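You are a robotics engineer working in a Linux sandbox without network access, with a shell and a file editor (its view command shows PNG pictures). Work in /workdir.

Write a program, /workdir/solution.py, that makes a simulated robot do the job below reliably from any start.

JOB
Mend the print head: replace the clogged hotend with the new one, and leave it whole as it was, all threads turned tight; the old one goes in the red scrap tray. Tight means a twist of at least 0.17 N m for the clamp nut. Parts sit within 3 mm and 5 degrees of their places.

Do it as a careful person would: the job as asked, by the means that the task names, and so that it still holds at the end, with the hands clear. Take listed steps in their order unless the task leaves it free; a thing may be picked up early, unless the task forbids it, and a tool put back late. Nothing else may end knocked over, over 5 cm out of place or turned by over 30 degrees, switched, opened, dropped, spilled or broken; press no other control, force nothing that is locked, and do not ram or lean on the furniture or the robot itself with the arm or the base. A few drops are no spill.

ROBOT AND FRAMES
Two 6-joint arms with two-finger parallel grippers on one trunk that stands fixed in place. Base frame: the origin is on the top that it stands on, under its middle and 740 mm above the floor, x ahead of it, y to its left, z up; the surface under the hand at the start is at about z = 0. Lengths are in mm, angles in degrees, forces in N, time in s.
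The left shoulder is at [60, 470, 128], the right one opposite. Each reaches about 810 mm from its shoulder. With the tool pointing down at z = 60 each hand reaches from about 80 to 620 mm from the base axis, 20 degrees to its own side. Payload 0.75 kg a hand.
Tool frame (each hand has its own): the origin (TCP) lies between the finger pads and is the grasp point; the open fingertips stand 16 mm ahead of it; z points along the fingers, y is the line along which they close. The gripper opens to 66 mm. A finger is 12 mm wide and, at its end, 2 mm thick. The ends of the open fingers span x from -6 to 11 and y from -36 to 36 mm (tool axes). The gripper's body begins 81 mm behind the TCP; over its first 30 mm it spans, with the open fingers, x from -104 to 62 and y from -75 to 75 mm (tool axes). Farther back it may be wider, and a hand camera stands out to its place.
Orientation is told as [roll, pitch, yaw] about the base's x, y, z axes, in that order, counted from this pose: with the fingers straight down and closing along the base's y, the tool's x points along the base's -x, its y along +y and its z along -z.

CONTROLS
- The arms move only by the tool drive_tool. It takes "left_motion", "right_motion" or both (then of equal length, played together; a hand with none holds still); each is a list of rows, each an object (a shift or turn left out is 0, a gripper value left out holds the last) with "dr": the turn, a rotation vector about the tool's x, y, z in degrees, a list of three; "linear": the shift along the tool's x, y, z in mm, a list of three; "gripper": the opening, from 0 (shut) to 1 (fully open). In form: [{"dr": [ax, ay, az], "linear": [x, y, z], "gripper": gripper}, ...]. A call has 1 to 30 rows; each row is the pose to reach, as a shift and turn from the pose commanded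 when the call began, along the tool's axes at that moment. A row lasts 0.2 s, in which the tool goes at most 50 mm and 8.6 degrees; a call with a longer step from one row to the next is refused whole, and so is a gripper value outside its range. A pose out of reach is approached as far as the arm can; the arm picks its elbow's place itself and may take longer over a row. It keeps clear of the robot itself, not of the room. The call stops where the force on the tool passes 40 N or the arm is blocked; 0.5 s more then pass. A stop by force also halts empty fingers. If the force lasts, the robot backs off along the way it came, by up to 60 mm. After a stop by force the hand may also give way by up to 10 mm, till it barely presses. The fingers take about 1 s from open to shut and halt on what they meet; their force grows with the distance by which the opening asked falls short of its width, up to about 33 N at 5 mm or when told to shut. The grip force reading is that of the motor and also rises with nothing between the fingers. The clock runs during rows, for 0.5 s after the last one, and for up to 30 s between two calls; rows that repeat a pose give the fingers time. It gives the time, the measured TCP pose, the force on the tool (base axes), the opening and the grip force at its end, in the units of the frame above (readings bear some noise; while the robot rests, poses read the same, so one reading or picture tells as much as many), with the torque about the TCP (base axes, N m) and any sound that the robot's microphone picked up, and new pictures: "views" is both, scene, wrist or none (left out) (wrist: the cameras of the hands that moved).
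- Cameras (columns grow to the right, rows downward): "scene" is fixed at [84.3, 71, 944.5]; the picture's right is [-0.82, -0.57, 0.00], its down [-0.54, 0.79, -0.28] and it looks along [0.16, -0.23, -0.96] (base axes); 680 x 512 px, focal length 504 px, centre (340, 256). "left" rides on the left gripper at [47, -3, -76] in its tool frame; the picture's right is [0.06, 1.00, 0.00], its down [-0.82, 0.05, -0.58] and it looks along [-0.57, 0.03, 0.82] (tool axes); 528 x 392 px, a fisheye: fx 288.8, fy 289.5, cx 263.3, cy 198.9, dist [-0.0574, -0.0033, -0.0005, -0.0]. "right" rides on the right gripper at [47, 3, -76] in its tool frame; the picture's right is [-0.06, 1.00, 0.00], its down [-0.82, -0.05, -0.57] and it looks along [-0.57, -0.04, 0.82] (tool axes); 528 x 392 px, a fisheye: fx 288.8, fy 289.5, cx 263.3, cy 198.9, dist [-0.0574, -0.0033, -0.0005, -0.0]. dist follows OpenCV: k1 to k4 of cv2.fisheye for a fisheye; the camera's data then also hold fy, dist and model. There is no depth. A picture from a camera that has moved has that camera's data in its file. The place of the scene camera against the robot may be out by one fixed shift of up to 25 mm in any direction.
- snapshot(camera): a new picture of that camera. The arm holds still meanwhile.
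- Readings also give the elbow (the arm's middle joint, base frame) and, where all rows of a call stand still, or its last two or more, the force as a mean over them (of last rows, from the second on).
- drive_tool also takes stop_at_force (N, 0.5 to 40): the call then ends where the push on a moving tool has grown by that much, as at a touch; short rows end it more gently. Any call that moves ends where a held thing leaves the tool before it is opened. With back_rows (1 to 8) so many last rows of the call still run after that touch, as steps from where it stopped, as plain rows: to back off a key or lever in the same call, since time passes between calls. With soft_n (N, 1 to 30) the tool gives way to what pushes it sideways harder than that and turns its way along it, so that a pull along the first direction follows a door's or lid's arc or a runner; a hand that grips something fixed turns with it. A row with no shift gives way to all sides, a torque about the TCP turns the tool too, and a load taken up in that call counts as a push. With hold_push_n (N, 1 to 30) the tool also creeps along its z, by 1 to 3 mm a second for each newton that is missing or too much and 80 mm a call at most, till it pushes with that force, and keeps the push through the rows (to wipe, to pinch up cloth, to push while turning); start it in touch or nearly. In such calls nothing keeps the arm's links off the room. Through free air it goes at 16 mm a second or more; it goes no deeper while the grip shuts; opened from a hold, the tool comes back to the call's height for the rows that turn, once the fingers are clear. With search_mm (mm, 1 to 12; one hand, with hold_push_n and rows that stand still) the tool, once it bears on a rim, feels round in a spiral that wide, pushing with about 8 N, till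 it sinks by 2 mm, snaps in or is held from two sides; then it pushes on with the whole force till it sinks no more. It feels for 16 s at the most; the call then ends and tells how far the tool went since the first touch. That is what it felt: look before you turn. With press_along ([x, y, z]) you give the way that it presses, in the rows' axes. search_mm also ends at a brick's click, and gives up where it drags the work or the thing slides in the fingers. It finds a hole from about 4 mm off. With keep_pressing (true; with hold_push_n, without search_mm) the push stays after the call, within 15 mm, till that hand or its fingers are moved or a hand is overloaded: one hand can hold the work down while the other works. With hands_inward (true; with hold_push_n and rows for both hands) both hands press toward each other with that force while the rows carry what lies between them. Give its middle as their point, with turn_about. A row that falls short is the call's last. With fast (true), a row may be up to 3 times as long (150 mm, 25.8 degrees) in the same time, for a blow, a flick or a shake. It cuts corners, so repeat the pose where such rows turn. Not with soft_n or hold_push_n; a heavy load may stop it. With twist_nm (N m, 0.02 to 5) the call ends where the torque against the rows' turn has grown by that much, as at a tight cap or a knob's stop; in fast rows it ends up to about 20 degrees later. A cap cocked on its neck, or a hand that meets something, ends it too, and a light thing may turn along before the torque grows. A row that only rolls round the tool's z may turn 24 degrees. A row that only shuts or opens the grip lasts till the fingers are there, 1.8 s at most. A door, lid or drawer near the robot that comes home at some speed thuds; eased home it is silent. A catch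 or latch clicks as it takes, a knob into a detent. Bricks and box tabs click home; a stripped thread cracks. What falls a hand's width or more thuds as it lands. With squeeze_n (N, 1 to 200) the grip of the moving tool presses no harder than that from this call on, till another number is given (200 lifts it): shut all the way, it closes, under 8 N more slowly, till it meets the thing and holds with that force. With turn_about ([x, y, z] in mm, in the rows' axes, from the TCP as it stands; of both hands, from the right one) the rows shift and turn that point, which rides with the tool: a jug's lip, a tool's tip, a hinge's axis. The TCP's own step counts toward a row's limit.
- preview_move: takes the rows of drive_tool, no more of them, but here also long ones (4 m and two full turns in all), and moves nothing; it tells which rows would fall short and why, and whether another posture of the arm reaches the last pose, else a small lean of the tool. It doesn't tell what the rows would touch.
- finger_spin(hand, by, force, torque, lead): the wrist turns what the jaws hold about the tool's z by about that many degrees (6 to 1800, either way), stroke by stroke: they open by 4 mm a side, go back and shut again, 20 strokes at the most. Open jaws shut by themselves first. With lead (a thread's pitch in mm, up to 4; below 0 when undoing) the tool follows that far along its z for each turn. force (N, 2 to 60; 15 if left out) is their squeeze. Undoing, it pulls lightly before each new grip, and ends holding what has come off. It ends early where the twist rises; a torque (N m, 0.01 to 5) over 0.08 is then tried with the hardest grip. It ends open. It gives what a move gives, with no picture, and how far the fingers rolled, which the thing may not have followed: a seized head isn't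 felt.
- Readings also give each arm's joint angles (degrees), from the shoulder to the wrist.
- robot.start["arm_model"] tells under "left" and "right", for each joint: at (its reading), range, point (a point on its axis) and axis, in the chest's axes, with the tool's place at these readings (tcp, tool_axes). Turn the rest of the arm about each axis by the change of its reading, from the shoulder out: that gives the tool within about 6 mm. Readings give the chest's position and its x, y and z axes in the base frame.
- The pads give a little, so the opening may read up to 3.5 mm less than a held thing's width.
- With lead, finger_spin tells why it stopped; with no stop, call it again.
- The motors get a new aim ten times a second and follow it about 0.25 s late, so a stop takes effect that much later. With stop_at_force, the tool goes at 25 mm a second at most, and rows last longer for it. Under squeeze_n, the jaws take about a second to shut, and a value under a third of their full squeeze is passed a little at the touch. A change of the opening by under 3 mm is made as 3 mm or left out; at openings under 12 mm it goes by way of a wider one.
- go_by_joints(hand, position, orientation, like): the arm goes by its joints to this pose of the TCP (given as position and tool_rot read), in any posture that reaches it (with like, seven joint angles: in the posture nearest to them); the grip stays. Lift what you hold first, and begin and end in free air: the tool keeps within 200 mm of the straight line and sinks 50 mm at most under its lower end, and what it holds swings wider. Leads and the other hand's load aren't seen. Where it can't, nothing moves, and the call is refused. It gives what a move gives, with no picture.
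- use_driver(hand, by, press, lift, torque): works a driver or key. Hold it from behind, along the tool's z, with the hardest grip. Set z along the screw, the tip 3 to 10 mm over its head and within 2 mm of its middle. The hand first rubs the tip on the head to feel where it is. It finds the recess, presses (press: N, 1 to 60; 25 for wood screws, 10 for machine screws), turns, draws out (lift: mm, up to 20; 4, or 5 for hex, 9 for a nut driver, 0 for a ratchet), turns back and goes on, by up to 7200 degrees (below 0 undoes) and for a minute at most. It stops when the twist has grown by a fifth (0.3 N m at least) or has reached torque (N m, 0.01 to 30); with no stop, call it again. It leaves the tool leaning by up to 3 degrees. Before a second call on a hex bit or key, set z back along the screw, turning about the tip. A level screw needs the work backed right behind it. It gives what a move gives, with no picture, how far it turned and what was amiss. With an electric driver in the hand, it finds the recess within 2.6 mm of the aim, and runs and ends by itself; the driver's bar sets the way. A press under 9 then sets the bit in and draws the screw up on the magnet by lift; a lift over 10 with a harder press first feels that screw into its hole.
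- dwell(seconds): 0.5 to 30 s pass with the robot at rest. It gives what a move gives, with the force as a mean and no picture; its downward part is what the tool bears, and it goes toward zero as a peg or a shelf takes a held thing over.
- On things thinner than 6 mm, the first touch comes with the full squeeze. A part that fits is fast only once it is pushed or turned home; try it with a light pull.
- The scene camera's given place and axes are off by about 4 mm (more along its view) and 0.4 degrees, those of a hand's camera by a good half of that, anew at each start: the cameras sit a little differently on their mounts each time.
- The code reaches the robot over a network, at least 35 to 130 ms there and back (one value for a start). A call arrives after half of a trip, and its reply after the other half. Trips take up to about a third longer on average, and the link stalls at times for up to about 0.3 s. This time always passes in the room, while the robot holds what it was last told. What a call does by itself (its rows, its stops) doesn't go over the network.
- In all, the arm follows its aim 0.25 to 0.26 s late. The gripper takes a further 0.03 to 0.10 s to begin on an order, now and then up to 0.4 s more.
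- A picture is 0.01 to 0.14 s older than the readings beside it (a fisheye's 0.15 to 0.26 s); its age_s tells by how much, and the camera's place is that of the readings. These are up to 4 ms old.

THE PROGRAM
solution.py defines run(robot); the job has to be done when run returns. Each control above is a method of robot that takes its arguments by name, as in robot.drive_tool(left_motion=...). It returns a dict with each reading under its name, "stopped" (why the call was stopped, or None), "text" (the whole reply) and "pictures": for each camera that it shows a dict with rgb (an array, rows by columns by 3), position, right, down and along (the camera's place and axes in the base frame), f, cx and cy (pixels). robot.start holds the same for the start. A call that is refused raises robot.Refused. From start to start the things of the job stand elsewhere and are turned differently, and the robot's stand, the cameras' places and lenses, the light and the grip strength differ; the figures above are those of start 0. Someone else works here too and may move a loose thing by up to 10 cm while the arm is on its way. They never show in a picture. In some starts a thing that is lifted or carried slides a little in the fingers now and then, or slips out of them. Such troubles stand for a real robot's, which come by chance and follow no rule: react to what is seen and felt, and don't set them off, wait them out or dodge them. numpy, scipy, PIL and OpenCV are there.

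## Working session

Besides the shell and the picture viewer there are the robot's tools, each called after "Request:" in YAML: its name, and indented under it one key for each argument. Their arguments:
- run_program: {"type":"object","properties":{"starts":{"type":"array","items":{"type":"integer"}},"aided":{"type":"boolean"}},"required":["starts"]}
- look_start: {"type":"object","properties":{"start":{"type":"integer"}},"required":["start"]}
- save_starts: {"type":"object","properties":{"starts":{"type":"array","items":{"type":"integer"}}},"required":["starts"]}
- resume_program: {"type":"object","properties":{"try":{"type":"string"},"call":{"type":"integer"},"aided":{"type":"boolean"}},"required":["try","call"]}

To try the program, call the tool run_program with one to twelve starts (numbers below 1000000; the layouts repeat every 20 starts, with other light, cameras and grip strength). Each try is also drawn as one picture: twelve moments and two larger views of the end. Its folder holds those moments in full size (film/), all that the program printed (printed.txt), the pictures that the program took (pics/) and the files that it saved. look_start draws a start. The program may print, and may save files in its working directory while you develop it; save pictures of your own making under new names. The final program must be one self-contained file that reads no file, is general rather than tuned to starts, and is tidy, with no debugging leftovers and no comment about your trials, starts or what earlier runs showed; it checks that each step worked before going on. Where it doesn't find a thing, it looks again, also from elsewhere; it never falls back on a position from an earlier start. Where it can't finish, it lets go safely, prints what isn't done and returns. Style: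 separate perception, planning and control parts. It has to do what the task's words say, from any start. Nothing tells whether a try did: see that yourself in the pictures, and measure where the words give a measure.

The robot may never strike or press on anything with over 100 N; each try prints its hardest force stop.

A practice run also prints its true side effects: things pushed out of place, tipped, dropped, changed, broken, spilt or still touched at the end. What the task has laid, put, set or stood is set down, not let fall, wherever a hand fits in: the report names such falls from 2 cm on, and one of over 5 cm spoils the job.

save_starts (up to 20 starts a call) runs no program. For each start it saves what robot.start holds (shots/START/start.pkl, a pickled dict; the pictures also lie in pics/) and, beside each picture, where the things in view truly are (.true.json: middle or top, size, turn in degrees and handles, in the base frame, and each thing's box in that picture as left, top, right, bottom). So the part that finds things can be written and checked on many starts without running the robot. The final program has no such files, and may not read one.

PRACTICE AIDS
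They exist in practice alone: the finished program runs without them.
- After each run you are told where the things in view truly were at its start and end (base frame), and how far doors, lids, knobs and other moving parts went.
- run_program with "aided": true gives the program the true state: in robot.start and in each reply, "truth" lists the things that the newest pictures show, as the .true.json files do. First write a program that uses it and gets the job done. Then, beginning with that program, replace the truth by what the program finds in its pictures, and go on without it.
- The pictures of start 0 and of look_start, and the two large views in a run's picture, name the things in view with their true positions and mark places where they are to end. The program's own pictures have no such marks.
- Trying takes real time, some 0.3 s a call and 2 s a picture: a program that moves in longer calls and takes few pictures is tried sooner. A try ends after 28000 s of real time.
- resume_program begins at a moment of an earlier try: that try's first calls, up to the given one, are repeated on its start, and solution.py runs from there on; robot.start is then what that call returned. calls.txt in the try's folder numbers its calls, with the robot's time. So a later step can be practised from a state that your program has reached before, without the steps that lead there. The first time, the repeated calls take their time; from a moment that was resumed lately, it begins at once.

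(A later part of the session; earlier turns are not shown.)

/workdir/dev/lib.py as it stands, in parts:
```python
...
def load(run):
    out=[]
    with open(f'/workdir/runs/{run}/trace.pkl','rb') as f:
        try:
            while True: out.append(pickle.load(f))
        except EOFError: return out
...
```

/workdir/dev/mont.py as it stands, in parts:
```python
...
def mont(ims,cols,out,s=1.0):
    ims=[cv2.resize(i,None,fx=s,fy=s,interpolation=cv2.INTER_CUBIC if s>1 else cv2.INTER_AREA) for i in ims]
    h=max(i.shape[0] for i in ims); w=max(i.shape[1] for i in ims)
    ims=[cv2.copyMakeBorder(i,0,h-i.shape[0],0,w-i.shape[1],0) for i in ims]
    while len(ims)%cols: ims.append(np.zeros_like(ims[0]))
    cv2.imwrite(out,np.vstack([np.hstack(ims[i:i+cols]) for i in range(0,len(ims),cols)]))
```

```bash
cd /workdir && cat src/d_vision.py src/e_finding.py
```

```text
# =============================================================================
# Perception: pictures, colours, and fitting shapes to edges
# =============================================================================

MATERIAL_NAMES = list(MATERIALS)
MATERIAL_TABLE = np.array(list(MATERIALS.values()), float)
ANYTHING = MATERIAL_NAMES.index("anything")


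def tint_of(rgb):
    """Red against green, blue against green, and brightness, all as logarithms."""
    logs = np.log(np.maximum(rgb, 0) + 10.0)
    return np.stack([logs[..., 0] - logs[..., 1], logs[..., 2] - logs[..., 1], logs.max(-1)], -1)


def likeness(rgb, material):
    """How well colours go with materials (0 to 1), whatever shade lies on them."""
    table = MATERIAL_TABLE[material]
    colour, spread, darkest, brightest = table[..., :3], table[..., 3], table[..., 4], table[..., 5]
    level = np.maximum(rgb.max(-1), 1.0)
    expected = colour * (np.clip(level, darkest, brightest) / colour.max(-1))[..., None]
    miss = tint_of(rgb) - tint_of(expected)
    off = (miss[..., 0] ** 2 + miss[..., 1] ** 2) / spread ** 2 + (miss[..., 2] / 0.35) ** 2
    return 1 / (1 + off / 3) ** 2


class View:
    """One picture, with its lens and the pose of its camera."""

    def __init__(self, picture, balance=(1.0, 1.0, 1.0)):
        self.rgb = picture["rgb"].astype(np.float32) * np.float32(balance)
        self.focal = np.array([picture["f"], picture.get("fy", picture["f"])])
        self.centre = np.array([picture["cx"], picture["cy"]])
        self.dist = picture.get("dist") if picture.get("model") == "fisheye" else None
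        self.told = shift(*picture["position"])
        axes = np.c_[picture["right"], picture["down"], picture["along"]]
        self.told[:3, :3] = Rotation.from_matrix(axes).as_matrix()
        self.pose = self.told.copy()
        self.clear = np.ones(self.rgb.shape[:2], bool)

    def _stretch(self, angle):
        return 1 + sum(k * angle ** (2 * i + 2) for i, k in enumerate(self.dist))

    def project(self, local):
        """Pixels of points given in the camera's frame."""
        if self.dist is None:
            return local[..., :2] / np.maximum(local[..., 2:], 1e-6) * self.focal + self.centre
        radius = np.maximum(norm(local[..., :2]), 1e-9)
        angle = np.arctan2(radius, local[..., 2])
        return local[..., :2] * (angle * self._stretch(angle) / radius)[..., None] * self.focal + self.centre

    def rays(self, pixels):
        """Unit rays of pixels, in the camera's frame."""
        flat = (np.asarray(pixels, float) - self.centre) / self.focal
        if self.dist is None:
            return unit(np.concatenate([flat, np.ones_like(flat[..., :1])], -1))
        radius = angle = np.maximum(norm(flat), 1e-9)
        for _ in range(7):
            angle = radius / self._stretch(angle)
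        return np.concatenate([flat * (np.sin(angle) / radius)[..., None], np.cos(angle)[..., None]], -1)

    def pixels(self, points):
        return self.project(carry(inverse(self.pose), points))

    def at_height(self, pixels, z):
        """Where the rays of pixels meet the level z."""
        rays = self.rays(pixels) @ self.pose[:3, :3].T
        return self.pose[:3, 3] + rays * (z - self.pose[2, 3]) / np.minimum(rays[..., 2:], -1e-3)

    def shows(self, pixels, margin=4):
        rows, columns = self.clear.shape
        u, v = pixels[..., 0], pixels[..., 1]
        inside = (u > margin) & (u < columns - 1 - margin) & (v > margin) & (v < rows - 1 - margin)
        if self.dist is not None:
            inside &= norm((pixels - self.centre) / self.focal) < 0.92
        return inside & self.clear[np.clip(v, 0, rows - 1).astype(int), np.clip(u, 0, columns - 1).astype(int)]

    def mask_out(self, shape, pose):
        """Leave aside the pixels that this shape covers."""
        covered = np.zeros(self.clear.shape, np.uint8)
        for solid in shape.solids:
            points = np.linspace(solid.corners[:, None], solid.corners[None], 7).reshape(-1, 3)
            outline = cv2.convexHull(self.pixels(carry(pose, points)).round().astype(np.int32))
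            cv2.fillConvexPoly(covered, outline, 1)
        self.clear &= cv2.dilate(covered, np.ones((5, 5), np.uint8)) == 0

    def colours(self, pixels):
        grid = pixels.reshape(len(pixels), -1, 2).astype(np.float32)
        found = cv2.remap(self.rgb, grid, None, cv2.INTER_LINEAR, borderMode=cv2.BORDER_REPLICATE)
        return found.reshape(pixels.shape[:-1] + (3,))

    def cast(self, pixels, things):
        """Distance, material and face number of what each pixel should show of things, as (shape, pose)."""
        rays = self.rays(pixels)
        distance = np.full(len(rays), np.inf)
        material, face = np.full(len(rays), ANYTHING), np.full(len(rays), -1)
        first_face = 0
        for shape, pose in things:
            camera = inverse(pose) @ self.pose
            origin, local = camera[:3, 3], rays @ camera[:3, :3].T
            for solid in shape.solids:
                toward = solid.middle - origin
                near = np.flatnonzero(toward @ toward - (local @ toward) ** 2 < solid.radius ** 2)
                if len(near):
                    reach, entered = solid.hit(origin, local[near])
                    nearer = reach < distance[near]
                    near = near[nearer]
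                    distance[near], face[near] = reach[nearer], first_face + entered[nearer]
                    material[near] = MATERIAL_NAMES.index(solid.material)
                first_face += len(solid.normals)
        return distance, material, face


class Edges:
    """A shape's visible edge points in one view, each with the picture's edges that it may belong to."""

    STEP = 0.5

    def __init__(self, view, shape, pose, others, reach):
        self.view = view
        local = inverse(view.pose) @ pose
        facing = np.einsum("nij,nj->ni", shape.sides, inverse(local)[:3, 3] - shape.points) > 0
        index = np.flatnonzero((facing[:, 0] != facing[:, 1]) | (shape.sharp & facing[:, 0]))
        points = carry(local, shape.points[index])
        pixels = view.project(points)
        keep = view.shows(pixels) & (points[:, 2] > 5)
        index, points, pixels = index[keep], points[keep], pixels[keep]
        things = [(shape, pose)] + list(others)
        keep = view.cast(pixels, things)[0] > norm(points) - 0.6
        index, points, pixels = index[keep], points[keep], pixels[keep]
        along = view.project(points + 0.1 * shape.tangents[index] @ local[:3, :3].T) - pixels
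        self.index, self.points, self.pixels = index, shape.points[index], pixels
        self.across = unit(along) @ np.array([[0.0, 1.0], [-1.0, 0.0]])
        if not len(index):
            self.weights, self.places, self.merits = np.zeros(0), np.zeros((0, 1)), np.zeros((0, 1))
            return
        beside = pixels + np.array([-2.2, -0.5, 0.5, 2.2])[:, None, None] * self.across
        distance, material, _ = (part.reshape(4, -1) for part in view.cast(beside.reshape(-1, 2), things))
        self.material = material
        plain = (material[0] == material[1]) & (material[2] == material[3])
        crease = material[1] == material[2]
        foreshortening = np.minimum(norm(along) * 5, 1.0)
        self.weights = shape.weights[index] * foreshortening * np.where(plain, 1.0, 0.25) * np.where(crease, 0.3, 1.0)
        self._search(unit(along), material[1], material[2], reach)

    def _search(self, along, before, after, reach):
        """Find the steps in colour across each edge point and rate them."""
        steps = np.arange(-reach - 3, reach + 3.01, self.STEP)
        lines = (self.pixels[:, None, None] + steps[:, None, None] * self.across[:, None, None]
                 + np.array([-1.5, -0.5, 0.5, 1.5])[:, None] * along[:, None, None])
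        profile = self.view.colours(lines).mean(2)
        smooth = gaussian_filter1d(profile, 1.0, axis=1)
        slope = norm(gaussian_filter1d(profile, 1.2, axis=1, order=1))
        left, middle, right = slope[:, 3:-5], slope[:, 4:-4], slope[:, 5:-3]
        peak = (middle > left) & (middle >= right)
        places = steps[4:-4] + self.STEP * np.clip((right - left) / (4 * middle - 2 * left - 2 * right + 1e-6), -1, 1)
        contrast = middle / np.sqrt(smooth[:, 4:-4].mean(-1) + 25)
        match = likeness(smooth[:, :-8], before[:, None]) * likeness(smooth[:, 8:], after[:, None])
        merits = peak * contrast ** 2 / (contrast ** 2 + 0.3 ** 2) * (0.03 + 0.97 * np.sqrt(match))
        merits *= self.view.shows(lines[:, 4:-4, 1], 1)
        best = np.argsort(-merits, 1)[:, :5]
        self.places, self.merits = np.take_along_axis(places, best, 1), np.take_along_axis(merits, best, 1)

    def moved(self, pose):
        """How far each point lies across its edge from where it was sampled, with the shape at this pose."""
        return ((self.view.pixels(carry(pose, self.points)) - self.pixels) * self.across).sum(1)

    def pulls(self, moved, blur):
        """Each point's distance to its likeliest edge, and how much that counts."""
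        misses = self.places - moved[:, None]
        votes = self.merits / (1 + (misses / blur) ** 2) ** 2
        best = np.arange(len(votes)), votes.argmax(1)
        return misses[best], votes[best] * self.weights


class Fit:
    """The pose at which a shape's edges lie best on those of the views.

    slack is how far the pose may be from the guess, along and about the axes of the pivot.
    score is the share of the expected edges that were found, support their number, and
    spread the covariance that is left along and about the pivot's axes.
    """

    def __init__(self, views, shape, guess, slack, others=(), reaches=(10, 4), pivot=None, start=None):
        pivot = guess if pivot is None else pivot
        mount = inverse(pivot) @ guess
        prior = np.diag(1 / np.square(np.asarray(slack, float)))
        state = np.zeros(6) if start is None else to_vector(inverse(pivot) @ start @ inverse(mount))

        def posed(vector):
            return pivot @ to_pose(vector) @ mount

        def moved(vector):
            return [edges.moved(posed(vector)) for edges in self.edges]

        for reach in reaches:
            self.edges = [Edges(view, shape, posed(state), others, reach) for view in views]
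            rates = np.stack([np.concatenate(moved(state + 0.01 * axis)) for axis in np.eye(6)], 1) / 0.01
            for blur in np.geomspace(reach, 1.5, 8):
                pulls = [edges.pulls(offsets, blur) for edges, offsets in zip(self.edges, moved(state))]
                misses, votes = map(np.concatenate, zip(*pulls))
                weighted = rates.T * votes / blur ** 2
                sureness = weighted @ rates + prior
                state = state + np.linalg.solve(sureness, weighted @ misses - prior @ state)
        self.pose, self.state, self.misses, self.votes = posed(state), state, misses, votes
        self.support = votes.sum()
        self.score = self.support / (sum(edges.weights.sum() for edges in self.edges) + 3)
        self.spread = np.linalg.inv(sureness)



# =============================================================================
# Perception: finding the things
# =============================================================================

BENCH_X, BENCH_Y = (-300.0, 165.0), (-380.0, 380.0)
BACKGROUNDS = ("wood", "mat", "grey")


def colour_balance(rgb):
    """Gains for red, green and blue that make the greys in a picture grey, and then the wood like wood."""
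    colours = rgb[::2, ::2].reshape(-1, 3).astype(float)
    colours = colours[(colours.min(1) > 20) & (colours.max(1) > 50) & (colours.max(1) < 250)]
    gains = np.ones(3)
    for colour, spread in (((100, 100, 100), 0.3), (MATERIALS["wood"][:3], 0.2)):
        ratios = colours * gains / np.array(colour)
        ratios = ratios / ratios[:, 1:2]
        alike = ratios[norm(np.log(ratios)) < spread]
        if len(alike) > 1000:
            gains = gains / np.median(alike, 0)
    return gains


def coloured(view, material):
    """Which pixels show this material rather than the bench."""
    rgb = cv2.GaussianBlur(view.rgb, (0, 0), 0.8)
    like, *rivals = (likeness(rgb, MATERIAL_NAMES.index(name)) for name in (material, *BACKGROUNDS))
    return (like > 0.4) & (like >= np.max(rivals, 0)) & view.clear


def patches(view, part, others, anywhere=False):
    """The middle pixels of patches on the bench that have the part's colour and about its size."""
    mask = coloured(view, part.colour)
    pixels = np.argwhere(mask)[:, ::-1]
    points = view.at_height(pixels, 20)
    keep = view.shows(pixels) & (anywhere | within(points, BENCH_X, BENCH_Y))
    keep[keep] = view.cast(pixels[keep], others)[1] != MATERIAL_NAMES.index(part.colour)
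    if not keep.any():
        return []
    mask[mask] = keep
    pixels, sizes = pixels[keep], norm(points[keep] - view.pose[:3, 3]) / view.focal[0]
    bridge = 1 + int(0.35 * np.sqrt(part.patch) / np.median(sizes))
    labels = cv2.connectedComponents(cv2.dilate(mask.astype(np.uint8), np.ones((bridge, bridge), np.uint8)))[1][mask]
    oddness = np.abs(np.log(np.bincount(labels, sizes ** 2) / part.patch + 1e-9))
    return [pixels[labels == label].mean(0) for label in np.argsort(oddness)[:4] if oddness[label] < 1.6]


def within(points, x, y):
    return (points[..., 0] > x[0]) & (points[..., 0] < x[1]) & (points[..., 1] > y[0]) & (points[..., 1] < y[1])


def rendering(view, shape, pose, others):
    """Sample pixels that should show the shape, and the material of each."""
    corners = np.clip(view.pixels(carry(pose, shape.points[::3])), 0, view.clear.shape[::-1])
    count = 90 if shape is KIT else 28
    pixels = np.stack(np.meshgrid(*np.linspace(corners.min(0), corners.max(0), count).T), -1).reshape(-1, 2)
    pixels = pixels[view.shows(pixels)]
    distance, material, _ = view.cast(pixels, [(shape, pose)])
    seen = np.isfinite(distance)
    seen[seen] = view.cast(pixels[seen], others)[0] > distance[seen] - 1
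    return pixels[seen], material[seen]


def colour_match(view, shape, pose, others):
    """How well the picture has the shape's colours where it should, each material counting alike (0 to 1)."""
    pixels, materials = rendering(view, shape, pose, others)
    if len(pixels) < 20:
        return 0.0
    weights = 1 / (np.bincount(materials)[materials] + 0.1 * len(pixels))
    return np.average(likeness(view.colours(pixels), materials), weights=weights)


def best_fit(view, shape, trials, slack, others, reaches, pivot=None):
    """The best fit from several (guess, start) pairs; its merit rates edges and colours together."""
    fits = [Fit([view], shape, guess, slack, others, reaches, pivot, start) for guess, start in trials]
    for fit in fits:
        fit.merit = fit.score * colour_match(view, shape, fit.pose, others)
    return max(fits, key=lambda fit: fit.merit, default=None)


def fit_near(view, part, guess, slack, others):
    """Fit a part that should be within a few times slack of the guess."""
    nudges = [np.zeros(6)] + [sign * axis * slack for axis in np.eye(6) for sign in (-1, 1)
                              if axis @ slack >= axis @ (2, 2, 2, 8, 8, 8)]
    return best_fit(view, part.shape, [(guess, guess @ to_pose(nudge)) for nudge in nudges], slack, others, (10, 5, 3))


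def laid(part, stance, x, y, yaw=0.0):
    """The part's pose when it lies on the board or the table."""
    level = BOARD_TOP if part is not BOARD and within(np.array([x, y]), BOARD_X, BOARD_Y) else 0.0
    return shift(x, y, level - carry(stance, part.shape.corners)[:, 2].min()) @ turn(z=yaw) @ stance


def aimed(view, part, pose, pixel, others):
    """The pose, shifted on the level till the part's colour would be centred on the pixel."""
    pixels, materials = rendering(view, part.shape, pose, others)
    marked = pixels[materials == MATERIAL_NAMES.index(part.colour)]
    if not len(marked):
        return pose
    wanted, drawn = view.at_height(np.array([pixel, marked.mean(0)]), 20)
    return shift(*(wanted - drawn)) @ pose


def fit_at_patch(view, part, pixel, others, slack):
    """Fit a part that lies in any stance and heading where this pixel looks."""
    x, y, _ = view.at_height(pixel, 20)
    poses = [aimed(view, part, laid(part, stance, x, y, yaw), pixel, others)
             for stance in part.stances for yaw in range(0, 360, 15)]
    poses.sort(key=lambda pose: -colour_match(view, part.shape, pose, others))
    return best_fit(view, part.shape, [(pose, pose) for pose in poses[:10]], slack, others, (10, 5, 3))


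def search(view, part, others, anywhere=False):
    """Fits of the part at every patch of its colour, the best first."""
    fits = [fit_at_patch(view, part, pixel, others, (6, 6, 4, 6, 6, 10)) for pixel in patches(view, part, others, anywhere)]
    return sorted(fits, key=lambda fit: -fit.merit)


def is_bare(view, outline, others):
    """Whether nothing but wood shows where the board should be seen inside this outline."""
    shape = Shape([slab("wood", outline, (BOARD_TOP, BOARD_TOP + 1))])
    pixels, materials = rendering(view, shape, np.eye(4), others)
    return len(pixels) < 20 or np.mean(likeness(view.colours(pixels), materials) < 0.15) < 0.12
```

```bash
cd /workdir && cat src/f_control.py dev/exp_common.py dev/lib.py dev/debug.py dev/t_scene.py dev/show.py dev/tr.py dev/last.sh
```

```text
# =============================================================================
# Control: one soft arm
# =============================================================================

JOINTS = [0, 1, 3, 4, 5, 6]
PLAY = np.array([0.1, 0.55, 0.3, 0.2, 0.2, 0.05])


def difference(a, b):
    """The shift and turn, in base axes, that lead from pose b to pose a."""
    return np.r_[a[:3, 3] - b[:3, 3], turn_of(a @ inverse(b))]


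class Chain:
    """The arm's kinematics."""

    def __init__(self, start, side):
        model = start["arm_model"][side]
        chest = shift(*start["chest position"])
        chest[:3, :3] = np.array(start["chest axes"]).T
        self.zero = np.array(model["at"])[JOINTS]
        self.limits = np.array(model["range"])[JOINTS]
        self.points = carry(chest, model["point"])[JOINTS]
        self.axes = unit(np.array(model["axis"])[JOINTS] @ chest[:3, :3].T)
        tool = shift(*model["tcp"])
        tool[:3, :3] = Rotation.from_matrix(np.array(model["tool_axes"]).T).as_matrix()
        self.tool = chest @ tool

    def solve(self, joints):
        """The tool's pose, its rates per degree of each joint, and a point on each joint."""
        link, points, axes = np.eye(4), [], []
        for point, axis, angle in zip(self.points, self.axes, joints - self.zero):
            points.append(carry(link, point))
            axes.append(link[:3, :3] @ axis)
            link = link @ shift(*point) @ turn(*(axis * angle)) @ shift(*-point)
        tool, points, axes = link @ self.tool, np.array(points), np.array(axes)
        return tool, np.vstack([np.radians(np.cross(axes, tool[:3, 3] - points)).T, axes.T]), points

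    def pose(self, joints):
        return self.solve(joints)[0]

    def joints(self, pose, near):
        """The joint angles for a pose, nearest to the given ones; None where there are none."""
        for _ in range(25):
            tool, rates, _ = self.solve(near)
            miss = difference(pose, tool)
            if np.abs(miss).max() < 1e-3:
                return near
            step = np.linalg.solve(rates.T @ rates + 1e-4 * np.eye(6), rates.T @ miss)
            near = near + step * min(1.0, 25 / np.abs(step).max())
        return None


class Arm:
    """Moves one hand to true poses in the work frame.

    The readings are off by a fixed angle in each joint; pictures of the kit tell these (see correct).
    Each joint trails its command by its friction and sag; coming to a pose always from the same
    side makes that lag repeat, so that it can be measured and added to the command (see arrive).
    """

    def __init__(self, robot, side):
        self.robot, self.side = robot, side
        self.chain = Chain(robot.start, side)
        self._read(robot.start)
        self.command = self.joints.copy()
        self.lag = np.zeros(6)
        self.work = np.eye(4)
        self.errors = np.zeros(9)
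        self.error_spread = np.diag(np.square([1.5, 1, 1, 2, 2, 2, 20, 20, 2]))
        self.corrected_at = self.joints

    def _read(self, reply):
        self.reply = reply
        self.reading = shift(*reply[self.side + "_position"])
        self.reading[:3, :3] = Rotation.from_euler("xyz", reply[self.side + "_tool_rot"], degrees=True).as_matrix()
        self.reading = self.reading @ FINGERS_DOWN
        coarse = np.array(reply[self.side + "_joint angles"])[JOINTS]
        fine = self.chain.joints(self.reading, coarse)
        self.joints = coarse if fine is None else fine
        self.opening = reply[self.side + "_gripper_width"]
        self.force = np.array(reply[self.side + "_contact_force"])
        self.torque = np.array(reply[self.side + "_wrist_torque"])

    @property
    def frame(self):
        """The work frame in the base frame."""
        return shift(*self.errors[6:8]) @ self.work @ turn(z=self.errors[8])

    def pose_at(self, joints):
        return inverse(self.frame) @ self.chain.pose(joints + self.errors[:6])

    @property
    def pose(self):
        return self.pose_at(self.joints)

    def correct(self, seen, doubt):
        """Take in a true pose of the tool, seen with this standard deviation (a Kalman step)."""
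        travel = np.abs(self.joints - self.corrected_at) @ [1, 1, 1, 0.5, 0.5, 0.1]
        self.corrected_at = self.joints
        spread = self.error_spread + np.diag([1, 1, 1, 2, 2, 2, 0, 0, 0]) * (3e-4 + 3e-4 * travel)
        before = self.errors
        for _ in range(3):
            tool, rates, _ = self.chain.solve(self.joints + self.errors[:6])
            lever = np.radians(np.cross([0, 0, 1], tool[:3, 3] - self.frame[:3, 3]))
            rates = np.c_[rates, -np.eye(6)[:, :2], -np.r_[lever, 0, 0, 1]]
            gain = spread @ rates.T @ np.linalg.inv(rates @ spread @ rates.T + np.diag(np.square(doubt)))
            self.errors = before + gain @ (difference(self.frame @ seen, tool) + rates @ (self.errors - before))
        self.error_spread = spread - gain @ rates @ spread

    def joints_for(self, pose, near=None):
        """The joint readings at which the tool truly has this pose; None where it is out of easy reach."""
        if near is None:
            near = np.array([55.0, 15.0, 90.0, 0.0, 75.0, 0.0])
            flat = self.chain.pose(near)
            near[5] = difference(self.frame @ pose, flat)[5] * np.sign(self.chain.axes[5, 2])
        joints = self.chain.joints(self.frame @ pose, near + self.errors[:6])
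        if joints is None:
            return None
        joints = joints - self.errors[:6]
        joints[5] = wrap(joints[5])
        margin = np.array([6, 6, 22, 6, 6, 6])
        inside = (joints > self.chain.limits[:, 0] + margin) & (joints < self.chain.limits[:, 1] - margin)
        return joints if inside.all() else None

    def drive(self, commands, opening=None, **options):
        """Play joint commands as rows; tell whether all of them ran."""
        for first in range(0, len(commands), 30):
            batch = commands[first:first + 30]
            origin = inverse(self.chain.pose(self.command))
            steps = [to_vector(origin @ self.chain.pose(command)).tolist() for command in batch]
            rows = [{"linear": step[:3], "dr": step[3:]} for step in steps]
            if opening is not None:
                rows[0]["gripper"] = float(np.clip(opening / 66, 0, 1))
            before = self.joints
            self._read(self.robot.drive_tool(**{self.side + "_motion": rows}, **options))
            trace("drive", side=self.side, cmd=batch[-1], q=self.joints, pose=self.pose, reply=self.reply)  #DEV
            if self.reply["stopped"]:
                dbg("STOPPED", self.reply["stopped"])  #DEV
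                self.command = self.joints.copy()
                return False
            self._learn_lag(batch, before)
        return True

    def _learn_lag(self, commands, before):
        """Follow the middle of each joint's play from what the last commands did."""
        strain = np.clip(self.command - before - self.lag, -PLAY, PLAY)
        for command in commands:
            strain, self.command = np.clip(strain + command - self.command, -PLAY, PLAY), command
        lead, moved = self.command - self.joints, self.joints - before
        if len(commands) == 1:
            strain = np.sign(moved) * PLAY
        self.lag = self.lag + np.where(np.abs(moved) > 0.12, 0.5 * (lead - strain - self.lag), 0)
        self.lag = np.clip(self.lag, lead - 1.1 * PLAY, lead + 1.1 * PLAY)

    def command_for(self, joints, coming_from):
        return joints + self.lag + PLAY * np.clip((joints - coming_from) / 0.03, -1, 1)

    def settle(self, pose, across=0.4, height=0.6, angle=0.8, tries=14, point=(0, 0, 12)):
        """Nudge the joints till this point of the tool is where the pose has it."""
        for n in range(tries):
            miss = difference(pose @ shift(*point), self.pose @ shift(*point))
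            if norm(miss[:2]) < across and abs(miss[2]) < height and norm(miss[3:]) < angle:
                dbg("settled", n, miss)  #DEV
                return True
            change = self.joints_for(pose, self.joints) - self.joints
            if norm(miss[3:]) < angle and np.abs(change[2:4]).max() < angle / 2:
                rates = np.stack([difference(self.pose_at(self.joints + 0.1 * axis) @ shift(*point), self.pose @ shift(*point))[:3] / 0.1
                                  for axis in np.eye(6)[[0, 1, 4]]], 1)
                fine = np.linalg.solve(rates, miss[:3])
                change = np.zeros(6)
                change[[0, 1, 4]] = np.where(np.abs(fine) * norm(rates.T) > 0.6 * np.array([across, height, across]), fine, 0)
            else:
                change[np.abs(change) < [0.05, 0.08, 0.15, 0.15, 0.15, 0.2]] = 0
            self.drive([self.command_for(self.joints + 0.8 * change, self.joints)])
        dbg("NOT settled", miss)  #DEV
        return False

    def ramp(self, start, end, speed=40.0):
        """Joint commands from start to end, at most speed mm a row."""
        distance, angle = gap(self.chain.pose(start), self.chain.pose(end))
        count = int(max(distance / speed, angle / 7.5, np.abs(end - start).max() / 7.5)) + 1
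        return list(np.linspace(start, end, count + 1)[1:])

def down(x,y,z,yaw=0,pitch=0,roll=0): return shift(x,y,z)@turn(z=yaw)@turn(y=pitch)@turn(x=roll)@FINGERS_DOWN
def white_balance(rgb):
    colours = rgb.reshape(-1, 3).astype(float)
    grey = colours[(colours.max(1) > 50) & (norm(tint_of(colours)[:, :2]) < 0.3)]
    return 1 / np.median(grey / grey[:, 1:2], 0)
def hide_fingers(view, mount, opening):
    hidden = np.zeros(view.clear.shape, np.uint8)
    for solid in fingers(opening).solids:
        lines = np.linspace(solid.corners[:, None], solid.corners[None], 7).reshape(-1, 3)
        cv2.fillConvexPoly(hidden, cv2.convexHull(view.project(carry(inverse(mount), lines)).round().astype(np.int32)), 1)
    view.clear = cv2.dilate(hidden, np.ones((5, 5), np.uint8)) == 0
class Hand(Arm):
    def setup(s):
        hx,hy,_=[o for o in s.robot.start['truth'] if o['name']=='repair kit board'][0]['centre']
        s.work=shift(hx-30,hy,0); p=s.robot.start['pictures'].get(s.side) or s.robot.snapshot(camera=s.side)['pictures'][s.side]
        s.bal=white_balance(p['rgb']); s.mount=inverse(s.reading)@View(p).told; s.parts=dict(SEATS); s.first=True
    def go(s,T,hold=1,speed=40,**kw):
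        q1=s.joints_for(T); q0=s.joints; p0=s.pose[:3,3]; qs=s.ramp(q0,q1,speed); out=[]; last=q0
        for i,q in enumerate(qs):
            X=s.pose_at(q); X[:3,3]=p0+(T[:3,3]-p0)*(i+1)/len(qs); q=s.joints_for(X,q); out.append(s.command_for(q,last)); last=q
        rows=[]; last=s.command
        for q in out: rows+=s.ramp(last,q,48) if gap(s.chain.pose(last),s.chain.pose(q))[1]>8.4 or gap(s.chain.pose(last),s.chain.pose(q))[0]>49 else [q]; last=q
        return s.drive(rows+[rows[-1]]*hold,**kw)
    def to(s,T,**kw): s.go(T,hold=0,speed=kw.pop('speed',25)); s.settle(T,**kw)
    def grip(s,w,n=2,**kw): s.drive([s.command]*n,opening=w,**kw); dbg('grip',w,s.opening,s.reply[s.side+'_finger_force'])
    def pic(s):
        r=s.robot.snapshot(camera=s.side); s.p=r['pictures'][s.side]; s.truth=r.get('truth'); return View(s.p,s.bal)
    def calibrate(s):
        v=s.pic(); v.pose=s.mount; f=Fit([v],fingers(s.opening),np.eye(4),(2,2,2,.2,.2,.2),reaches=(16,8,4,2),pivot=s.mount)
        s.mount=inverse(f.pose)@s.mount; dbg('mount',to_vector(s.mount),f.score,f.doubt)
        trace('pic',tag='cal',side=s.side,pic=s.p,bal=s.bal,mount=s.mount,w=s.opening,cam=s.pose@s.mount,parts=dict(s.parts))
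    def look(s,tag=''):
        v=s.pic(); hide_fingers(v,s.mount,s.opening); v.pose=s.pose@s.mount
        oth=[(SHAPES[k],p) for k,p in s.parts.items()]
        if s.first:
            f=max((Fit([v],KIT,np.eye(4),(8,8,8,4,4,4),oth,(24,12,6,3),pivot=s.pose,start=v.pose@turn(a,b,0)@inverse(v.pose)) for a in (-4,0,4) for b in (-4,0,4)),key=lambda f:f.score)
        else: f=Fit([v],KIT,np.eye(4),(2,2,2,1,1,1),oth,(6,3),pivot=s.pose)
        s.first=False; seen=inverse(f.pose)@s.pose
        if f.score>.25: s.correct(seen,f.doubt+.05)
        dbg('look',tag,f.score,f.support,'innov',f.state,'doubt',f.doubt,'pos',s.pose[:3,3])
        v.pose=seen@s.mount
        trace('pic',tag=tag,side=s.side,pic=s.p,bal=s.bal,mount=s.mount,w=s.opening,cam=v.pose,parts=dict(s.parts),truth=s.truth,q=s.joints)
        return v
    def say(s,tag): dbg(tag,'t',s.reply['time'],'pose',to_vector(s.pose@FINGERS_DOWN),'lag',s.command-s.joints,'F',s.force,'M',s.torque,'w',s.opening)
    def give(s,F,point=(3,0,14)):
        tool,J,_=s.chain.solve(s.joints); F=np.array(F,float); M=np.cross(tool[:3,:3]@point,F)/1000
        return (np.degrees(J[:3].T@F)/1000+J[3:].T@M)/np.array([1.1,5,4,.65,1.6,.12])
    def push(s,F,n=2):
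        lag=s.lag.copy(); c=s.command+s.give(F); s.drive(list(np.linspace(s.command,c,n+1)[1:])+[c]); s.lag=lag
def lp(az,tilt,roll,p=(17,3,39.3)): return shift(*p)@turn(z=az)@turn(y=tilt)@turn(z=roll)@FINGERS_DOWN@shift(-3.7,0,-16)
def resume(robot,run,side='right'):
    T=[]
    with open(f'/workdir/runs/{run}/trace.pkl','rb') as f:
        try:
            while True: T.append(pickle.load(f))
        except EOFError: pass
    st=[t for t in T if t['kind']=='state'][-1]
    if 'arm_model' not in robot.start: robot.start['arm_model']=[t for t in T if t['kind']=='start'][0]['start']['arm_model']
    A=Hand(robot,side); A.errors,A.mount,A.bal,A.work=st['errors'],st['mount'],st['bal'],st['work']; A.first=False; A.parts=dict(st.get('parts',{}))
    A.error_spread=st.get('spread',np.diag(np.square([.2,.2,.2,.4,.4,.4,2,2,.3])))
    trace('start',start=robot.start)
    return A
def save(A): trace('state',errors=A.errors,mount=A.mount,bal=A.bal,work=A.work,parts=A.parts,spread=A.error_spread)
def roll(A,j6,step=22,hold=1,rise=0,**kw):
    c=A.command.copy(); n=int(abs(j6-c[5])/step)+1; lag=A.lag.copy(); e=A.chain.joints(shift(z=rise)@A.chain.pose(c),c).copy(); e[5]=j6
    rows=list(np.linspace(c,e,n+1)[1:]); k=int(170/step)
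    for i in range(0,n,k):
        ok=A.drive(rows[i:i+k]+([e]*hold if i+k>=n else []),**(dict(fast=True) if step>8.5 else {}),**kw)
        if not ok: break
    A.lag=lag; return ok
def yaw_of(T): return heading(-T[:3,0])
def setdown(A,F=3.5):
    for i in range(10):
        A.push((0,0,-3)); A.say('set')
        if A.force[2]>F: break
def around(A,x,y,z,tag,yaws=(0,80,-80,170)):
    for T in [down(x-10,y,z-8,pitch=-25)]+[down(x,y,z,yaw=a,pitch=-10) for a in yaws]:
        A.go(T,hold=2); A.look(tag)
import glob as _g, pickle, sys, time, json
for _f in sorted(_g.glob('/workdir/src/*.py')): exec(compile(open(_f).read(),_f,'exec'))
sys.path.insert(0,'/workdir/dev')
from mont import mont
np.set_printoptions(precision=2,suppress=True,linewidth=220)
def trace(*a,**k): pass
def dbg(*a): pass
def load(run):
    out=[]
    with open(f'/workdir/runs/{run}/trace.pkl','rb') as f:
        try:
            while True: out.append(pickle.load(f))
        except EOFError: return out
def draw(view,things,s=3,crop=None,gamma=.7,edges=True):
    im=(255*(np.clip(view.rgb[...,::-1],0,255)/255.)**gamma).astype(np.uint8)
    im=cv2.resize(im,None,fx=s,fy=s,interpolation=cv2.INTER_CUBIC)
    for i,(sh,po) in enumerate(things if edges else []):
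        e=Edges(view,sh,po,things[:i]+things[i+1:],2)
        if not len(e.index): continue
        m,v=e.pulls(np.zeros(len(e.index)),1.5); v=v/np.maximum(e.weights,1e-6)
        for p,vv in zip(e.pixels,v):
            q=((p+.5)*s-.5).round().astype(int); im[q[1]:q[1]+1+(s>3),q[0]:q[0]+1+(s>3)]=(0,255,0) if vv>.25 else (255,0,255)
    if crop is not None:
        c,h=crop; h=np.broadcast_to(h,2); c=view.pixels(np.array(c,float)); im=cv2.getRectSubPix(im,(int(2*h[0]*s)|1,int(2*h[1]*s)|1),tuple(map(float,(c*s).round())))
    return im[::-1,::-1].copy()
def plot(series,out,cols=3,size=(400,300)):
    ims=[]
    for title,curves in series:
        im=np.full((size[1],size[0],3),255,np.uint8); al=np.vstack([np.c_[x,y] for x,y in curves]); lo,hi=al.min(0),al.max(0)
        for k,(x,y) in enumerate(curves):
            p=((np.c_[x,y]-lo)/(hi-lo+1e-9)*[size[0]-20,-(size[1]-50)]+[10,size[1]-10]).astype(np.int32); c=[(200,0,0),(0,0,200),(0,150,0),(0,0,0)][k%4]
            cv2.polylines(im,[p],False,c,1,cv2.LINE_AA); [cv2.circle(im,tuple(map(int,q)),2,c,-1) for q in p]
        cv2.putText(im,f'{title} x {lo[0]:.2f}..{hi[0]:.2f} y {lo[1]:.2f}..{hi[1]:.2f}',(5,15),0,.45,(0,0,0),1,cv2.LINE_AA); ims.append(im)
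    mont(ims,cols,out)
def views(run,*tags):
    out=[]
    for t in load(run):
        if t['kind']=='pic' and (t['tag'] in tags or not tags):
            v=View(t['pic'],t['bal']); v.pose=t['cam']; v.t=t; v.key=t['tag']
            if t.get('mount') is not None: v.mask_out(fingers(t['w']),v.pose@inverse(t['mount']))
            out.append(v)
    return out
def rect(v,axes,lo,hi,level,s=10,pose=np.eye(4),gamma=.6,grid=5):
    a,b=np.meshgrid(np.arange(lo[0],hi[0],1/s),np.arange(hi[1],lo[1],-1/s)); P=np.full(a.shape+(3,),float(level)); P[...,axes[0]]=a; P[...,axes[1]]=b
    im=v.colours(v.pixels(carry(pose,P))); im=(255*(np.clip(im[...,::-1],0,255)/255.)**gamma).astype(np.uint8).copy()
    for g in range(int(np.ceil(lo[0]/grid)*grid),int(hi[0]),grid):
        cv2.putText(im,str(g),(int((g-lo[0])*s)-10,12),0,.4,(0,255,255))
        for h in range(int(np.ceil(lo[1]/grid)*grid),int(hi[1]),grid):
            cv2.circle(im,(int((g-lo[0])*s),int((hi[1]-h)*s)),1,(0,255,255),-1); cv2.putText(im,str(h),(0,int((hi[1]-h)*s)+4),0,.4,(0,255,255))
    return im
def fit_camera(view,shape,slack=(8,8,8,4,4,4),reaches=(24,12,6,3),pose=np.eye(4)):
    f=Fit([view],shape,pose,slack,reaches=reaches,pivot=view.pose)
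    view.pose=pose@inverse(f.pose)@view.pose
    return f
def moved(solids,pose):
    out=[]
    for s in solids:
        n=len(s.corners)//2; c=carry(pose,s.corners); out.append(Solid(s.material,c[:n],c[n:],smooth=not s.sharp[-1],outlined=s.outlined))
    return out
_t=open('/workdir/dev/fitlib.py').read(); exec(_t[_t.index('def bundle'):])
import pickle, atexit
np.set_printoptions(precision=2, suppress=True, linewidth=200)
_log = None
def trace(kind, **data):
    global _log
    if _log is None: _log = open('trace.pkl', 'wb')
    if 'reply' in data: data['reply'] = {k: v for k, v in data['reply'].items() if k not in ('pictures', 'arm_model')}
    pickle.dump(dict(kind=kind, **data), _log); _log.flush()
def dbg(*a):
    with open('dbg.txt', 'a') as f: print(*[('%.2f' % x if isinstance(x, (float, np.floating)) else x) for x in a], file=f)
exec(open('/workdir/dev/lib.py').read())
for n in range(20):
    st=pickle.load(open(f'shots/{n}/start.pkl','rb')); p=st['pictures']['scene']
    tr={o['name']:o for o in json.load(open(_g.glob(f'shots/{n}/pics/*scene*.true.json')[0]))['things'] if 'centre' in o}
    t=time.time(); bal=colour_balance(p['rgb']); v=View(p,bal)
    whole=Part('kit',Shape(KIT.solids+sum((moved(q.shape.solids,q.seat) for q in (SHROUD,NUT,CLAMP)),[])),'teal',3500,[np.eye(4)],[np.eye(4)])
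    KIT0=KIT; KIT=whole.shape
    F=search(v,whole,[],True); KIT=KIT0
    s=f'{n} {bal} kit '+' '.join('%.2f'%f.merit for f in F)
    if F:
        f=F[0]; s+=f" {f.pose[:3,3]-np.array(tr['repair kit board']['centre'])+[30,0,8]} {turn_of(f.pose)}"
        v.pose=inverse(f.pose)@v.pose; oth=[(whole.shape,np.eye(4))]
        for part,name in ((NEW,'new hotend'),(TRAY,'red scrap tray')):
            G=search(v,part,oth); s+=' | '+' '.join('%.2f'%g.merit for g in G)
            if G and name in tr: s+=f" {(G[0].pose[:3,3]-np.array(tr[name]['centre'])+np.array(tr['repair kit board']['centre'])-[30,0,8]).round()} {wrap(heading(G[0].pose[:3,0])-tr[name]['yaw']-90,180):.0f}"
    print(s.replace('  ',' '),'%.1fs'%(time.time()-t))
exec(open('/workdir/dev/lib.py').read())
import os
run=sys.argv[1] if sys.argv[1]!='-' else sorted(os.listdir('/workdir/runs'))[-1]
P=[t for t in load(run) if t['kind']=='pic']
s=float(os.environ.get('S',1.5)); ims=[]
for a in sys.argv[2:]:
    for t in ([P[int(a)]] if a.lstrip('-').isdigit() else [t for t in P if t['tag']==a]):
        v=View(t['pic'],t['bal']); v.pose=t['cam']; c=os.environ.get('C')
        ims.append(draw(v,[],s=s,crop=eval(c) if c else None))
mont(ims,int(os.environ.get('N',2)),'/workdir/view/a.png')
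exec(open('/workdir/dev/lib.py').read())
import os
run=sys.argv[1] if sys.argv[1]!='-' else sorted(os.listdir('/workdir/runs'))[-1]
last=None
for i,t in enumerate([t for t in load(run) if t['kind']=='pic']):
    if t.get('truth'):
        s=' '.join(f"{o['name'].split()[-1]} {[int(x) for x in o['centre']]} y{o['yaw']:.0f} t{o['tilt']}" for o in t['truth'] if 'centre' in o and any(k in o['name'] for k in sys.argv[2:]))
        if s!=last: print(i,t['side'],t['tag'],s)
        last=s
#!/bin/bash
cat ${1:-$(ls -d /workdir/runs/* | tail -1)}/dbg.txt | sed 's/  */ /g; s/\[ /[/g; s/ \]/]/g'
```

View /workdir/start0/pics/000_scene.png

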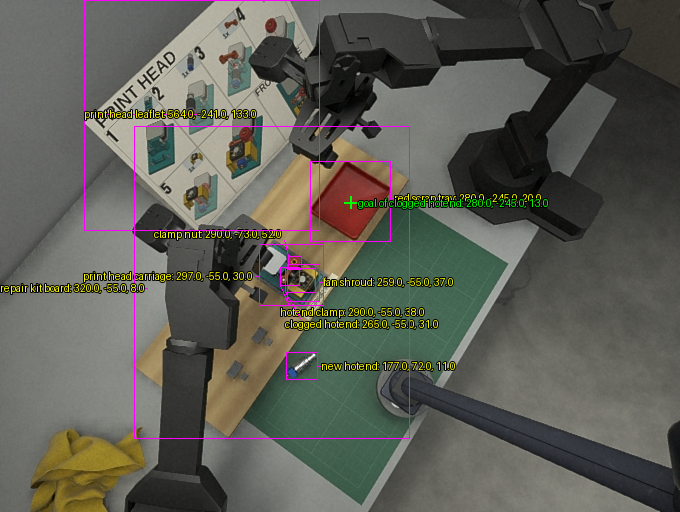

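```bash
cd /workdir && cat dev/mont.py; ls runs shots/0 shots/0/pics; cat shots/0/pics/*scene*.true.json | head -c 5000; cat > /tmp/a.py <<'E'
exec(open('/workdir/dev/lib.py').read())
ims=[]
for n in range(12):
    st=pickle.load(open(f'shots/{n}/start.pkl','rb')); p=st['pictures']['scene']
    ims.append(cv2.resize(p['rgb'][...,::-1],None,fx=.7,fy=.7,interpolation=cv2.INTER_AREA))
mont(ims,4,'view/a.png')
E
python3 /tmp/a.py
```

```text
import sys,cv2,numpy as np
def mont(ims,cols,out,s=1.0):
    ims=[cv2.resize(i,None,fx=s,fy=s,interpolation=cv2.INTER_CUBIC if s>1 else cv2.INTER_AREA) for i in ims]
    h=max(i.shape[0] for i in ims); w=max(i.shape[1] for i in ims)
    ims=[cv2.copyMakeBorder(i,0,h-i.shape[0],0,w-i.shape[1],0) for i in ims]
    while len(ims)%cols: ims.append(np.zeros_like(ims[0]))
    cv2.imwrite(out,np.vstack([np.hstack(ims[i:i+cols]) for i in range(0,len(ims),cols)]))
runs:
002_start0
003_start0
004_start0
004_start2
004_start6
004_start7
005_start6
006_start6
007_start1
007_start6
008_start0
009_start0
010_start0
010_start6
011_start0
012_start0
013_start0
014_start0
015_start0
016_start0
017_start0

shots/0:
pics
start.pkl

shots/0/pics:
000_left.json
000_left.png
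000_left.true.json
000_right.json
000_right.png
000_right.true.json
000_scene.json
000_scene.png
000_scene.true.json
{"time_s": 0.0, "things": [{"name": "new hotend", "centre": [177.0, 72.0, 11.0], "size": [22.0, 64.0, 22.0], "yaw": -19.0, "tilt": 112, "foot_top_z": [-3.0, 25.0], "box": [286, 352, 317, 379]}, {"name": "hotend clamp", "centre": [290.0, -55.0, 38.0], "size": [50.0, 14.0, 14.0], "yaw": -90.0, "tilt": 0, "foot_top_z": [31.0, 45.0], "box": [280, 267, 299, 285]}, {"name": "clamp nut", "centre": [290.0, -73.0, 52.0], "size": [24.0, 23.0, 14.0], "yaw": -90.0, "tilt": 0, "foot_top_z": [45.0, 59.0], "box": [288, 256, 301, 269]}, {"name": "fan shroud", "centre": [259.0, -55.0, 37.0], "size": [56.0, 32.0, 43.0], "yaw": -90.0, "tilt": 0, "foot_top_z": [15.0, 58.0], "box": [287, 264, 319, 301]}, {"name": "clogged hotend", "centre": [265.0, -55.0, 31.0], "size": [22.0, 64.0, 22.0], "yaw": -90.0, "tilt": 0, "foot_top_z": [20.0, 42.0], "box": [285, 268, 315, 292]}, {"name": "red scrap tray", "top": [280.0, -245.0, 13.0], "size": [124.0, 104.0], "yaw": -90.0}, {"name": "print head carriage", "centre": [297.0, -55.0, 30.0], "size": [68.0, 119.0, 43.0], "yaw": -90.0, "tilt": 0, "foot_top_z": [9.0, 52.0], "box": [259, 244, 323, 305]}, {"name": "repair kit board", "centre": [320.0, -55.0, 8.0], "size": [600.0, 220.0, 16.0], "yaw": -90.0, "tilt": 0, "foot_top_z": [0.0, 17.0], "box": [134, 126, 409, 438]}, {"name": "red scrap tray", "centre": [280.0, -245.0, 20.0], "size": [130.0, 110.0, 22.0], "yaw": -90.0, "tilt": 0, "foot_top_z": [9.0, 31.0], "box": [310, 161, 390, 241]}, {"name": "print head leaflet", "centre": [564.0, -241.0, 133.0], "size": [420.0, 193.0, 265.0], "yaw": -95.0, "tilt": 0, "foot_top_z": [0.0, 265.0], "box": [84, 0, 319, 230]}]}
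```

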